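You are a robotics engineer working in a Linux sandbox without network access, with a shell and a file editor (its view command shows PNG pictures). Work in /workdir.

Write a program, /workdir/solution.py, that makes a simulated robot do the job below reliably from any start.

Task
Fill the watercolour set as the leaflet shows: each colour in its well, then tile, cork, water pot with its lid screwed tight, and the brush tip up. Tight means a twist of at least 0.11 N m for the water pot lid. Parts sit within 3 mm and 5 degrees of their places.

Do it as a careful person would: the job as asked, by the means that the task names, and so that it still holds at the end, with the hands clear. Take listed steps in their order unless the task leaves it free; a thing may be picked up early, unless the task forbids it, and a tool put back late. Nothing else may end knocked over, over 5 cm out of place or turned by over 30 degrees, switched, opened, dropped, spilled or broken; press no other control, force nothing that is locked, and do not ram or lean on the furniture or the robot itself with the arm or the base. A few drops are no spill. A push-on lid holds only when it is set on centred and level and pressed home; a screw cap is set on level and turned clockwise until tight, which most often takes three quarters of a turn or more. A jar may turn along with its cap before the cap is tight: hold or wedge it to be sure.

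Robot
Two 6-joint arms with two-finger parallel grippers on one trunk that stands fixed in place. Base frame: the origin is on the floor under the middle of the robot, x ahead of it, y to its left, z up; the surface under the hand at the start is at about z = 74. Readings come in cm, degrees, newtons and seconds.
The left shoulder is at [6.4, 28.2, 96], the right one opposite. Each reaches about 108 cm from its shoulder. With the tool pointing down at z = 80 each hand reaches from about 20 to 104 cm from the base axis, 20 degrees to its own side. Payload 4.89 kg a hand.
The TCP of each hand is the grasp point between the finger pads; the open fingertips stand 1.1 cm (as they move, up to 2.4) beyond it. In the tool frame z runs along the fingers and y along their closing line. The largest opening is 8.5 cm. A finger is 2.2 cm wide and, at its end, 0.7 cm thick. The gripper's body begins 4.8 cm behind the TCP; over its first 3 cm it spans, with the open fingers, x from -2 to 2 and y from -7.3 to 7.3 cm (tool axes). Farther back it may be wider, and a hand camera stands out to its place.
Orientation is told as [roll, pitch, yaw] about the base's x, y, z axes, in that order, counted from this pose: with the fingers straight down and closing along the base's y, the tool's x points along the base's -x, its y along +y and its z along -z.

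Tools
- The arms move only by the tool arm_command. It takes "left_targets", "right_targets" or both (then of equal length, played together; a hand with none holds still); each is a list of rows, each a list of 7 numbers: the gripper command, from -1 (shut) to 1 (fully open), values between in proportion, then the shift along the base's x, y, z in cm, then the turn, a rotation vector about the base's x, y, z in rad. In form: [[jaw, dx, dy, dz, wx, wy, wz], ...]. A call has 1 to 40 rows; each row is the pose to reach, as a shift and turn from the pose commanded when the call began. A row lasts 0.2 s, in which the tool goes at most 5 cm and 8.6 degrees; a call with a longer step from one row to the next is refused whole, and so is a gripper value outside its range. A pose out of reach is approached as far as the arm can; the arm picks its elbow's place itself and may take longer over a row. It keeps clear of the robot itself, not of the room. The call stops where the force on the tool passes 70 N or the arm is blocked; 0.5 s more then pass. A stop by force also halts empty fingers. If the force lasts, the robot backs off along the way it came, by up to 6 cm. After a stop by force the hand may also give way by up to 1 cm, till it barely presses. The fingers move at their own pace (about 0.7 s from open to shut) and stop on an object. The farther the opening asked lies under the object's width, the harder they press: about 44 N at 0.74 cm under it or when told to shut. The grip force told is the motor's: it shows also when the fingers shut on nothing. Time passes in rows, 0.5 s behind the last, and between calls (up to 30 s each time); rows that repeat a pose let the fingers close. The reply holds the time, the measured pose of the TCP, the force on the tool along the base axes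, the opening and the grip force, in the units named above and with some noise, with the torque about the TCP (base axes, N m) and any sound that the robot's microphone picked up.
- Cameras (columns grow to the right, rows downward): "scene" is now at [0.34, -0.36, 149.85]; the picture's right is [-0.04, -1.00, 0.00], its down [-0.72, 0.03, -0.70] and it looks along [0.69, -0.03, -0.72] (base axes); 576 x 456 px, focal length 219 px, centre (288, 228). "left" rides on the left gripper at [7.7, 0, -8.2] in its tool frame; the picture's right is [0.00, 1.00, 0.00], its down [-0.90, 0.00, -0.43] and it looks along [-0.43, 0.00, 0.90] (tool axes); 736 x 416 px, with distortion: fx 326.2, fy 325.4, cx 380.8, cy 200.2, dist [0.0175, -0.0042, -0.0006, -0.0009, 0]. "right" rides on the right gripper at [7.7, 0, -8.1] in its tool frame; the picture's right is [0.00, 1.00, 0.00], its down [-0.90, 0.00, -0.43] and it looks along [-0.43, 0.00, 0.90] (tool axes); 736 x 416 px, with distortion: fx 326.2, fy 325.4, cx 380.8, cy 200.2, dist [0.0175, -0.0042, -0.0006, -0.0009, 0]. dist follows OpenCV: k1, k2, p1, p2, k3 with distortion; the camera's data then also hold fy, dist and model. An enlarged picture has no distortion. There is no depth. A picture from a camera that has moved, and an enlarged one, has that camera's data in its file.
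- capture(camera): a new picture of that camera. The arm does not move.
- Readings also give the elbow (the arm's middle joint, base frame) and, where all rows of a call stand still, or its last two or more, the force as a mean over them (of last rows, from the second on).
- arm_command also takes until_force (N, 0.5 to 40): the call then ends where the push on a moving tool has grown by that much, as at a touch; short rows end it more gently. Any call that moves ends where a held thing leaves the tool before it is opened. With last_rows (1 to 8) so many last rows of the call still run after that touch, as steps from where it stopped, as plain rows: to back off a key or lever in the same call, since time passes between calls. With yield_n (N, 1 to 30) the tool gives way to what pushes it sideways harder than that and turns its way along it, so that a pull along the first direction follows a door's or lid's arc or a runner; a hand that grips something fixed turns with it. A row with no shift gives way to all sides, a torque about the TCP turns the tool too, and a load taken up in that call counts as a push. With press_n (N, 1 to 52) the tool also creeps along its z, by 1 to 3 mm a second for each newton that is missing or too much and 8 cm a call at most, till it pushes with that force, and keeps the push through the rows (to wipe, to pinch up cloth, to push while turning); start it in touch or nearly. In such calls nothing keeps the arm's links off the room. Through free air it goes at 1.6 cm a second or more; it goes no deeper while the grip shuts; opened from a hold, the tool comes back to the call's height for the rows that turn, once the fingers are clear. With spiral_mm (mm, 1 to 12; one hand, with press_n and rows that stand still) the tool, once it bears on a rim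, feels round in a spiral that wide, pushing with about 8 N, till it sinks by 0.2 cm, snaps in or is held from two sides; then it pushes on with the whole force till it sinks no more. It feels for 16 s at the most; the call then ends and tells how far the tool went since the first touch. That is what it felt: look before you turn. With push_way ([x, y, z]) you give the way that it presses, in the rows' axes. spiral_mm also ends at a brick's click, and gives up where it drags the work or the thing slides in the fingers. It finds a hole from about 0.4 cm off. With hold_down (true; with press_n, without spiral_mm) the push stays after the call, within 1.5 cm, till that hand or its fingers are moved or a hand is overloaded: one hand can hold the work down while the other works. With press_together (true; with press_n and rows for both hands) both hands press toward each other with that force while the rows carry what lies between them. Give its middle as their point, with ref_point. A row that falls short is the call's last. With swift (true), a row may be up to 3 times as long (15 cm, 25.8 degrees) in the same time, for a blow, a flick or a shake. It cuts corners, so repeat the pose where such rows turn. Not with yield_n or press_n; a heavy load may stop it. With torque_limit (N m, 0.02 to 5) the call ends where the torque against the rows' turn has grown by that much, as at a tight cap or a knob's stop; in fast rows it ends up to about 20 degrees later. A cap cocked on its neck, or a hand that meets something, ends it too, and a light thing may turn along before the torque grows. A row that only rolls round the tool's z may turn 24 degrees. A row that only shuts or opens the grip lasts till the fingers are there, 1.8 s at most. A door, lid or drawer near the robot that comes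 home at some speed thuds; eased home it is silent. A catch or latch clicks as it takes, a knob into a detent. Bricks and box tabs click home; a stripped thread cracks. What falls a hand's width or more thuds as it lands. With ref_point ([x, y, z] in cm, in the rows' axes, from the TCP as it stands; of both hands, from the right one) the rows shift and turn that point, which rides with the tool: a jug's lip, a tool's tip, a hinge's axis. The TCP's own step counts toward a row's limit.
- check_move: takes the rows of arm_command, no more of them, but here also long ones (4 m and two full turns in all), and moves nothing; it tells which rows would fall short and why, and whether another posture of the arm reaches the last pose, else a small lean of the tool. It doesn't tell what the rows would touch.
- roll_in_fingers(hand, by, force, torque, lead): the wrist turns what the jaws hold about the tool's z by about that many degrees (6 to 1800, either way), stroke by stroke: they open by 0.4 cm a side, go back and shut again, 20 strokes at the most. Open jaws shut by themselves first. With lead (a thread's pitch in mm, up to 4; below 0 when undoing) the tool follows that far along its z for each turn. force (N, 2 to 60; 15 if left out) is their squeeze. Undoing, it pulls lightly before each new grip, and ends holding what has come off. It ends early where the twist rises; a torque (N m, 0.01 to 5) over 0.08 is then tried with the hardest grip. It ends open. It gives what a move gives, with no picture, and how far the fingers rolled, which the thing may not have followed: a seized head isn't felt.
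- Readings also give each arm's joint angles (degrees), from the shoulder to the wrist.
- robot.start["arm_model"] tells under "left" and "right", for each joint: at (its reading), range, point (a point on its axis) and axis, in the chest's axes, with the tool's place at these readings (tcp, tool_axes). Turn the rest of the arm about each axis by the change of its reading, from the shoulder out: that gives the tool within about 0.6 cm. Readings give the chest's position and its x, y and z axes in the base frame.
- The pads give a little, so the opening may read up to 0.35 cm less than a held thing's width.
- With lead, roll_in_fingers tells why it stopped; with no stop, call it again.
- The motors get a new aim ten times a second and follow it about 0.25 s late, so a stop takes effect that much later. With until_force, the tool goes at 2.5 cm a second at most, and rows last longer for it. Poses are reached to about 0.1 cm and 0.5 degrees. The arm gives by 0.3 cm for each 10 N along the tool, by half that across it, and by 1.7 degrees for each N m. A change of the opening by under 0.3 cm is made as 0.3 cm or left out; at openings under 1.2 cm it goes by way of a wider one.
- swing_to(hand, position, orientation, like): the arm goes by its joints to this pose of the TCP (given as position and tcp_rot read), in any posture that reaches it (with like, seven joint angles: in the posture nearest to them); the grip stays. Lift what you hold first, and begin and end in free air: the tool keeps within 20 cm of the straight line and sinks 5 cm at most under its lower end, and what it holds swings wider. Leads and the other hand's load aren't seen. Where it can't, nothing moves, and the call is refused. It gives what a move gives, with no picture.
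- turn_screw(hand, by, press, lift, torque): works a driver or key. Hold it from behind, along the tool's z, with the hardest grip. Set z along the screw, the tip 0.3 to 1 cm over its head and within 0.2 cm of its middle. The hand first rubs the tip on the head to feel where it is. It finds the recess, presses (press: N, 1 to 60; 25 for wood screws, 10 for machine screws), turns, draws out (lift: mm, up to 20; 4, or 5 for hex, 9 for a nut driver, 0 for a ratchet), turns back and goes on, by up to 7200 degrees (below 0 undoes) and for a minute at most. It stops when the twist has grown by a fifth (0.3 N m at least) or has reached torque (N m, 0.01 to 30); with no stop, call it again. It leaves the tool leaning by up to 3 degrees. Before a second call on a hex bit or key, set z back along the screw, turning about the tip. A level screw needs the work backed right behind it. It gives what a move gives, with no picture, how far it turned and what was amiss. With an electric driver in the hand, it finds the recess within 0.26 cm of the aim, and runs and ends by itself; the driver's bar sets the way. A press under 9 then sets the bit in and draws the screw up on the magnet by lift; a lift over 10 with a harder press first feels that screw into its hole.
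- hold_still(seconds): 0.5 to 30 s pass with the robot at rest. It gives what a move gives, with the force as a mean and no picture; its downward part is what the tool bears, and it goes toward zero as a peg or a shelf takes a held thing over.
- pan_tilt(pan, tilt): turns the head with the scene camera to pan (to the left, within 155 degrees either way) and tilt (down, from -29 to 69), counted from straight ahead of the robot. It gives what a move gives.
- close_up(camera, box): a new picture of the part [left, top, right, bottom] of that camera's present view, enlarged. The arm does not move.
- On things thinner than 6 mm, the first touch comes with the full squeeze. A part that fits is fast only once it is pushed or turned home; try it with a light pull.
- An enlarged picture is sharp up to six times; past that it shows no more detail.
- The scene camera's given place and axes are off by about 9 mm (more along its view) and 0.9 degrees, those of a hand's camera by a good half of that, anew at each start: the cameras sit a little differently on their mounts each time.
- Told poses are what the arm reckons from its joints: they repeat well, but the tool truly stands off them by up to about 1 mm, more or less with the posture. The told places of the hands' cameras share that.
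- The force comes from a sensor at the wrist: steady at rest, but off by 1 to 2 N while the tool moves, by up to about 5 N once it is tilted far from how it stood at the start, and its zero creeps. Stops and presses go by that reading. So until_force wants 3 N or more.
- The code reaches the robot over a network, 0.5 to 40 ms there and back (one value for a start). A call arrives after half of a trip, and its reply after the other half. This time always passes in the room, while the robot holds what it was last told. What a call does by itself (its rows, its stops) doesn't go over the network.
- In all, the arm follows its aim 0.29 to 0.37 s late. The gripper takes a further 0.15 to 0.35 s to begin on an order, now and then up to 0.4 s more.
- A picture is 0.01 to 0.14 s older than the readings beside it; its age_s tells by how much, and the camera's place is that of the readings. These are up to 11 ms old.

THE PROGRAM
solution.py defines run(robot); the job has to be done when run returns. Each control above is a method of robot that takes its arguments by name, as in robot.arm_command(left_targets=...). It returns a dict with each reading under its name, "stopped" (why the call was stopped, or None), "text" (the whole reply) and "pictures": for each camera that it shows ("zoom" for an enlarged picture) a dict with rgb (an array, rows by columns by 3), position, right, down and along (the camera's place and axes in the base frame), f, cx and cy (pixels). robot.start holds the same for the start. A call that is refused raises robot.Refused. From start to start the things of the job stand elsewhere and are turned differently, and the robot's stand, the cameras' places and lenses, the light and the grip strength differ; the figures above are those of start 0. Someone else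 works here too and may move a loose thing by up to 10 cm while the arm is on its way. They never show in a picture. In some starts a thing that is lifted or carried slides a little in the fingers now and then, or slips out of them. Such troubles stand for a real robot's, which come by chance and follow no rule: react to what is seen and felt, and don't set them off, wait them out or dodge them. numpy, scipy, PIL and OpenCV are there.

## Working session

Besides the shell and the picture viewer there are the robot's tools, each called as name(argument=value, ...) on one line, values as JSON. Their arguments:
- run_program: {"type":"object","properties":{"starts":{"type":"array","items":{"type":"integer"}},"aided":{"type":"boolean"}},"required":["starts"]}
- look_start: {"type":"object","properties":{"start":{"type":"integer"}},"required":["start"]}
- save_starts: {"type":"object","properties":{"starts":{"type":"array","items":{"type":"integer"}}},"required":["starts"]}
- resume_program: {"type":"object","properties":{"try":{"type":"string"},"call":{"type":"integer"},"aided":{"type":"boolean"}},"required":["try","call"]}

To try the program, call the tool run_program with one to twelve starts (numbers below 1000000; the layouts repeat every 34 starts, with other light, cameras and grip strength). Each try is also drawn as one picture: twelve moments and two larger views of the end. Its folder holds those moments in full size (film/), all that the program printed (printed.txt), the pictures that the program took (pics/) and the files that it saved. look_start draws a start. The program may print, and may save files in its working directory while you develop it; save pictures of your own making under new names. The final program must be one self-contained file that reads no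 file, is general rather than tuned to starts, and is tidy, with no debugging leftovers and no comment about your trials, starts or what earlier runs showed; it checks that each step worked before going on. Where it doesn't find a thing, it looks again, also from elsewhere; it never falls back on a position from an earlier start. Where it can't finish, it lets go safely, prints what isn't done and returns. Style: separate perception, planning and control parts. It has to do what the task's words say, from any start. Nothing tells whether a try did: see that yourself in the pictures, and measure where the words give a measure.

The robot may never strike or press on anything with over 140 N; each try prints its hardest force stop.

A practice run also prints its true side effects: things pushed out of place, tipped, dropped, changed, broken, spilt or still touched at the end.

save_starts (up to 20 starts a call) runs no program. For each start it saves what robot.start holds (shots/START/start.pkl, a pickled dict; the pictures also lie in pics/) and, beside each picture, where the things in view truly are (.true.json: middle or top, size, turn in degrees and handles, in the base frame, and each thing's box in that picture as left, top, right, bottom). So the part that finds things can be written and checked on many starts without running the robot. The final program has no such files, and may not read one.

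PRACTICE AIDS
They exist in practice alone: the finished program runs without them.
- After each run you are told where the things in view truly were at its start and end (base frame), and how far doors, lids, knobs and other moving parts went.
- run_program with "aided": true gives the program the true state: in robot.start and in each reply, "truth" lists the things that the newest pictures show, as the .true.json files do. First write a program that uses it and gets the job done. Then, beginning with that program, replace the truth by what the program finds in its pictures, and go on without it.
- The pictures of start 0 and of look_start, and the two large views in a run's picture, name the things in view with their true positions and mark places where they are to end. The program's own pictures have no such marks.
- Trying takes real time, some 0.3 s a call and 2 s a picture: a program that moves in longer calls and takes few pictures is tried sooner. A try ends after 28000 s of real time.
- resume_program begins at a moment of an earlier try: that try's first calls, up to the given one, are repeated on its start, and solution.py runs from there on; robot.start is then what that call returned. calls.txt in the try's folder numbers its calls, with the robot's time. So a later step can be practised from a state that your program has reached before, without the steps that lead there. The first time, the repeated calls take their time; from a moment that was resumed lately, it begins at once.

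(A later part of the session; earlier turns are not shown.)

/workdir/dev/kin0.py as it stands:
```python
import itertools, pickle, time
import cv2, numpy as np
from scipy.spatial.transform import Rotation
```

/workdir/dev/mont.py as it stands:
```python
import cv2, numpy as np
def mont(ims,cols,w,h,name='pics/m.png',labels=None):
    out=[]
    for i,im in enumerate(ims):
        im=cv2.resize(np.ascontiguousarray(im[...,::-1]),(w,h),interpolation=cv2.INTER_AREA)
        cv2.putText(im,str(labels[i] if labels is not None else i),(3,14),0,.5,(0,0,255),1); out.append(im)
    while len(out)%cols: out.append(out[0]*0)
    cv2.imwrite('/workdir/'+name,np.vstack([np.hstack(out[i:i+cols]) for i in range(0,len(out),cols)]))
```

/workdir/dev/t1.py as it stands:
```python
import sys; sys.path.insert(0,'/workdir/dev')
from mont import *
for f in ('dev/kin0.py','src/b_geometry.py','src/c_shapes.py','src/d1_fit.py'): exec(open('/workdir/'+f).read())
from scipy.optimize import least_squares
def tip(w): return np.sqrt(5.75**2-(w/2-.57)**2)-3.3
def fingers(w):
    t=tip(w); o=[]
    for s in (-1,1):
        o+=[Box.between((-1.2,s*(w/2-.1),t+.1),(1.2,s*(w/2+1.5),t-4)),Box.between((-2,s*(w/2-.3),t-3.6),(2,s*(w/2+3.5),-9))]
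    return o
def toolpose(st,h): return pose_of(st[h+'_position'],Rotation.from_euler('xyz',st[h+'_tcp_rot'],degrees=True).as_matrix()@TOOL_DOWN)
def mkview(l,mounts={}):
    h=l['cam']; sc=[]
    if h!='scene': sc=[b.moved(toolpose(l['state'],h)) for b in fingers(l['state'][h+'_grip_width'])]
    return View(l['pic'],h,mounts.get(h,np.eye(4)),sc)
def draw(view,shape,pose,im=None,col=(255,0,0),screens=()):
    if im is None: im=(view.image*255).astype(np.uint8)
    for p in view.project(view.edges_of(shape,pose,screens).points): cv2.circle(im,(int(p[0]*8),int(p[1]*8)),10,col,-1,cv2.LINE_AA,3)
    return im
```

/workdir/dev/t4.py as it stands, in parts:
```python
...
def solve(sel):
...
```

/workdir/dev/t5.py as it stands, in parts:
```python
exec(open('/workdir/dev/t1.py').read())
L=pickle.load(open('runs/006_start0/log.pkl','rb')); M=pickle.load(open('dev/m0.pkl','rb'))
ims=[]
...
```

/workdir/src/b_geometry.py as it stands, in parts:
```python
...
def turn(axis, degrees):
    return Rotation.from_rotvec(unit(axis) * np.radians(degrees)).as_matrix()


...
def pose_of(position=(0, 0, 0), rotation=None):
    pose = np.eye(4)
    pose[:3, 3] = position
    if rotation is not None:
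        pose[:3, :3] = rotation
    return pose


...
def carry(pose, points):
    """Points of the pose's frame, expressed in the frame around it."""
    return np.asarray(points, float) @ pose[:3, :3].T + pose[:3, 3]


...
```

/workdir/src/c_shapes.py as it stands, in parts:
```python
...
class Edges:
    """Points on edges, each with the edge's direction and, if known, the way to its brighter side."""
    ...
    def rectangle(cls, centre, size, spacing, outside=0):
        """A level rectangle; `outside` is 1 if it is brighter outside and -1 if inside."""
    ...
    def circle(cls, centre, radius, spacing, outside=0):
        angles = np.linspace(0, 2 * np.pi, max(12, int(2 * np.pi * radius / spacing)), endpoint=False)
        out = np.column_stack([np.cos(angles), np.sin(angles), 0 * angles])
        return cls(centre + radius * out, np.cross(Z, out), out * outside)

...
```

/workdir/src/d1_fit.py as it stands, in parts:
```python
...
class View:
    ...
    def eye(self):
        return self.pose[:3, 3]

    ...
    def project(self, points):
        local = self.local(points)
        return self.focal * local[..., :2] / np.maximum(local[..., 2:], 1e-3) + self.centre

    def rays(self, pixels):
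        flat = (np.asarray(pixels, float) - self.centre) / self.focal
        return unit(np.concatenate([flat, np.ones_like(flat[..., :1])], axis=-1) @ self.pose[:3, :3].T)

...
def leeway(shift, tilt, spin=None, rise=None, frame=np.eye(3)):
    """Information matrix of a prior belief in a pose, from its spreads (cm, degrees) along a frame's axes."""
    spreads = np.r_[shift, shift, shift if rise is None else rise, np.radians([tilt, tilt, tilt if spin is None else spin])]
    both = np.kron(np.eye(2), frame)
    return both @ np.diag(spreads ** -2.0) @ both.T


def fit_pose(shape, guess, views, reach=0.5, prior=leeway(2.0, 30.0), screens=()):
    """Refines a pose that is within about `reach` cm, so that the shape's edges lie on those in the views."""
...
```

View /workdir/pics/m.png

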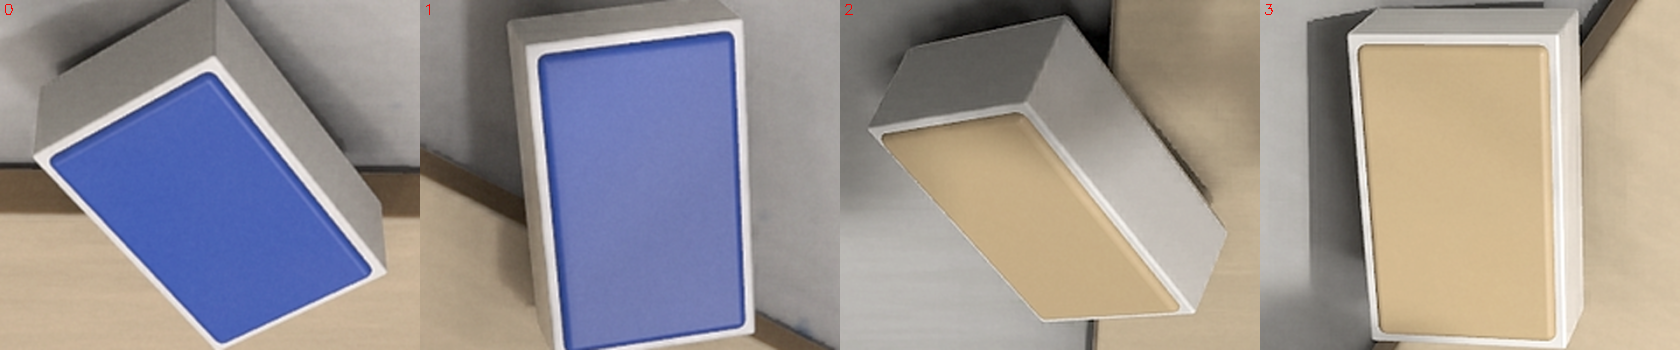

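View /workdir/pics/g.png

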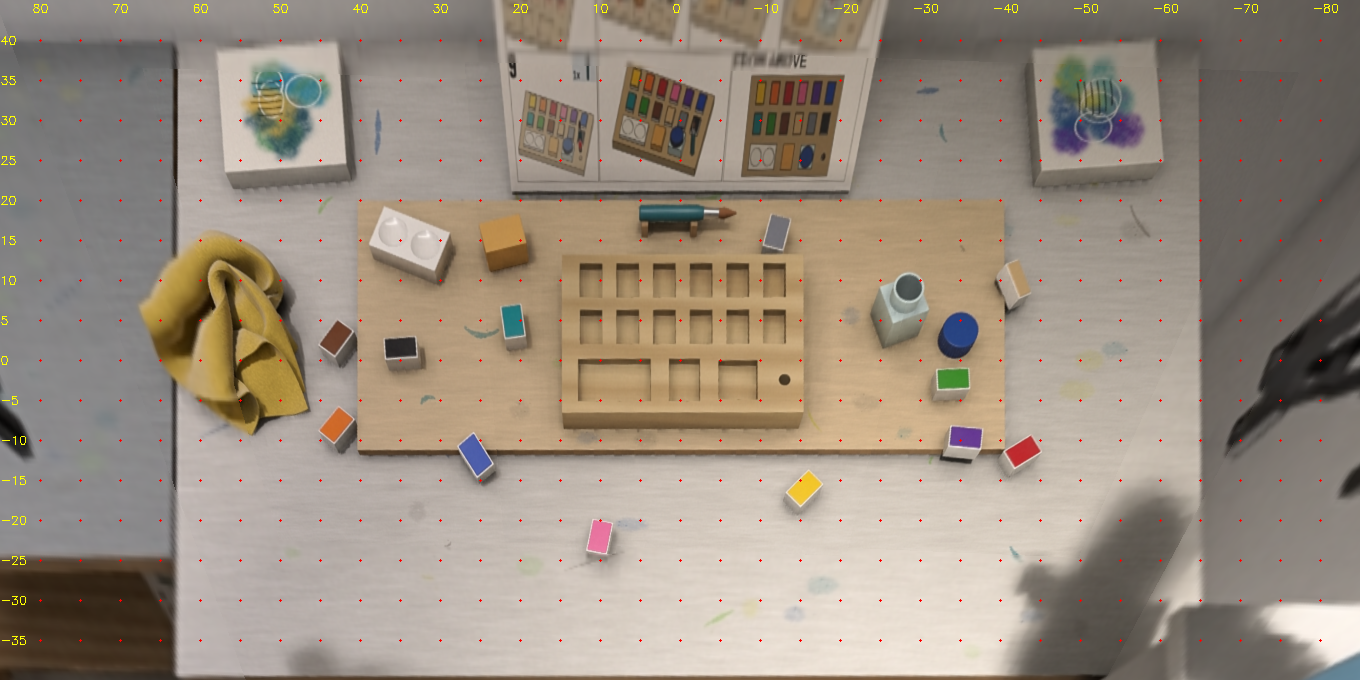

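```bash
cd /workdir; cat > dev/t6.py <<'EOF'
exec(open('/workdir/dev/t1.py').read())
L=pickle.load(open('runs/006_start0/log.pkl','rb')); M=pickle.load(open('dev/m0.pkl','rb'))
o=np.array([79.6,-7,0])
v=mkview(L[0],M); im=(255*v.image**.8).astype(np.uint8); im=cv2.resize(im,None,fx=2,fy=2,interpolation=cv2.INTER_CUBIC)
def seg(v,im,a,b,k=1,col=(255,0,0)):
    for p in v.project(o+np.linspace(a,b,25)): cv2.circle(im,(int((p[0]+.5)*k),int((p[1]+.5)*k)),1,col,-1)
seg(v,im,[37,-67,74],[37,-67,140],2); seg(v,im,[37,-77,74],[37,-77,140],2,(0,255,0)); seg(v,im,[37,-67,0],[-60,-67,0],2); seg(v,im,[37,-77,0],[-60,-77,0],2,(0,255,0))
seg(v,im,[37,-65,74],[37,65,74],2)
v=mkview(L[4],M); im2=(255*v.image).astype(np.uint8)
class Sheet:
    def edges(s,eye): return Edges.rectangle(np.zeros(3),(30,42),1)
best=None
for lean in (5,10,15,20):
    R=turn(Y,lean-90); P=pose_of(o+[21,0,74.2]+R[:,0]*15,R); f=fit_pose(Sheet(),P,[v,mkview(L[5],M)]+[mkview(L[i],M) for i in (16,18,20,22)],1.5,leeway(3,10))
    print(lean,np.round(f.supports,2),(carry(f.pose,[[-15,21,0],[-15,-21,0],[15,21,0],[15,-21,0]])-o).round(1).tolist())
    if best is None or f.support>best.support: best=f
draw(v,Sheet(),best.pose,im2)
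cv2.imwrite('pics/m.png',np.hstack([im[0:760,640:1152],np.pad(im2,((0,304),(0,0),(0,0)))])[...,::-1])
# rest of the brush: triangulate by hand
def tri(obs):
    A=np.zeros((3,3)); b=np.zeros(3)
    for i,px in obs:
        v=mkview(L[i],M); d=v.rays(np.array(px)*736/552); Q=np.eye(3)-np.outer(d,d); A+=Q; b+=Q@v.eye
    return (np.linalg.solve(A,b)-o).round(2)
print('post top front', tri([(15,(251,123)),(21,(251,116))]),tri([(15,(273,123)),(21,(273,116))]),tri([(15,(420,123)),(21,(423,116))]),tri([(15,(445,123)),(21,(448,116))]))
print('post foot', tri([(15,(251,110)),(21,(251,100))]))
EOF
python3 dev/t6.py
```

```text
5 [0.48 0.63 0.65 0.74 0.7  0.34] [[20.2, 21.0, 75.2], [21.9, -20.9, 73.1], [21.6, 19.5, 105.1], [23.3, -22.4, 103.0]]
10 [0.89 0.98 0.76 0.78 0.2  0.13] [[20.9, 21.0, 74.1], [21.0, -21.0, 74.2], [34.5, 21.1, 100.9], [34.5, -20.9, 100.9]]
15 [0.42 0.99 0.88 0.94 1.   0.97] [[20.6, 21.1, 74.6], [20.6, -20.9, 74.6], [35.6, 21.1, 100.5], [35.6, -20.9, 100.6]]
20 [0.42 0.99 0.88 0.94 1.   0.97] [[20.6, 21.1, 74.6], [20.6, -20.9, 74.6], [35.6, 21.1, 100.5], [35.6, -20.9, 100.6]]
post top front [14.6  -1.88 75.52] [14.6  -1.1  75.52] [14.63  4.15 75.48] [14.63  5.03 75.47]
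post foot [14.31 -1.89 75.06]
```

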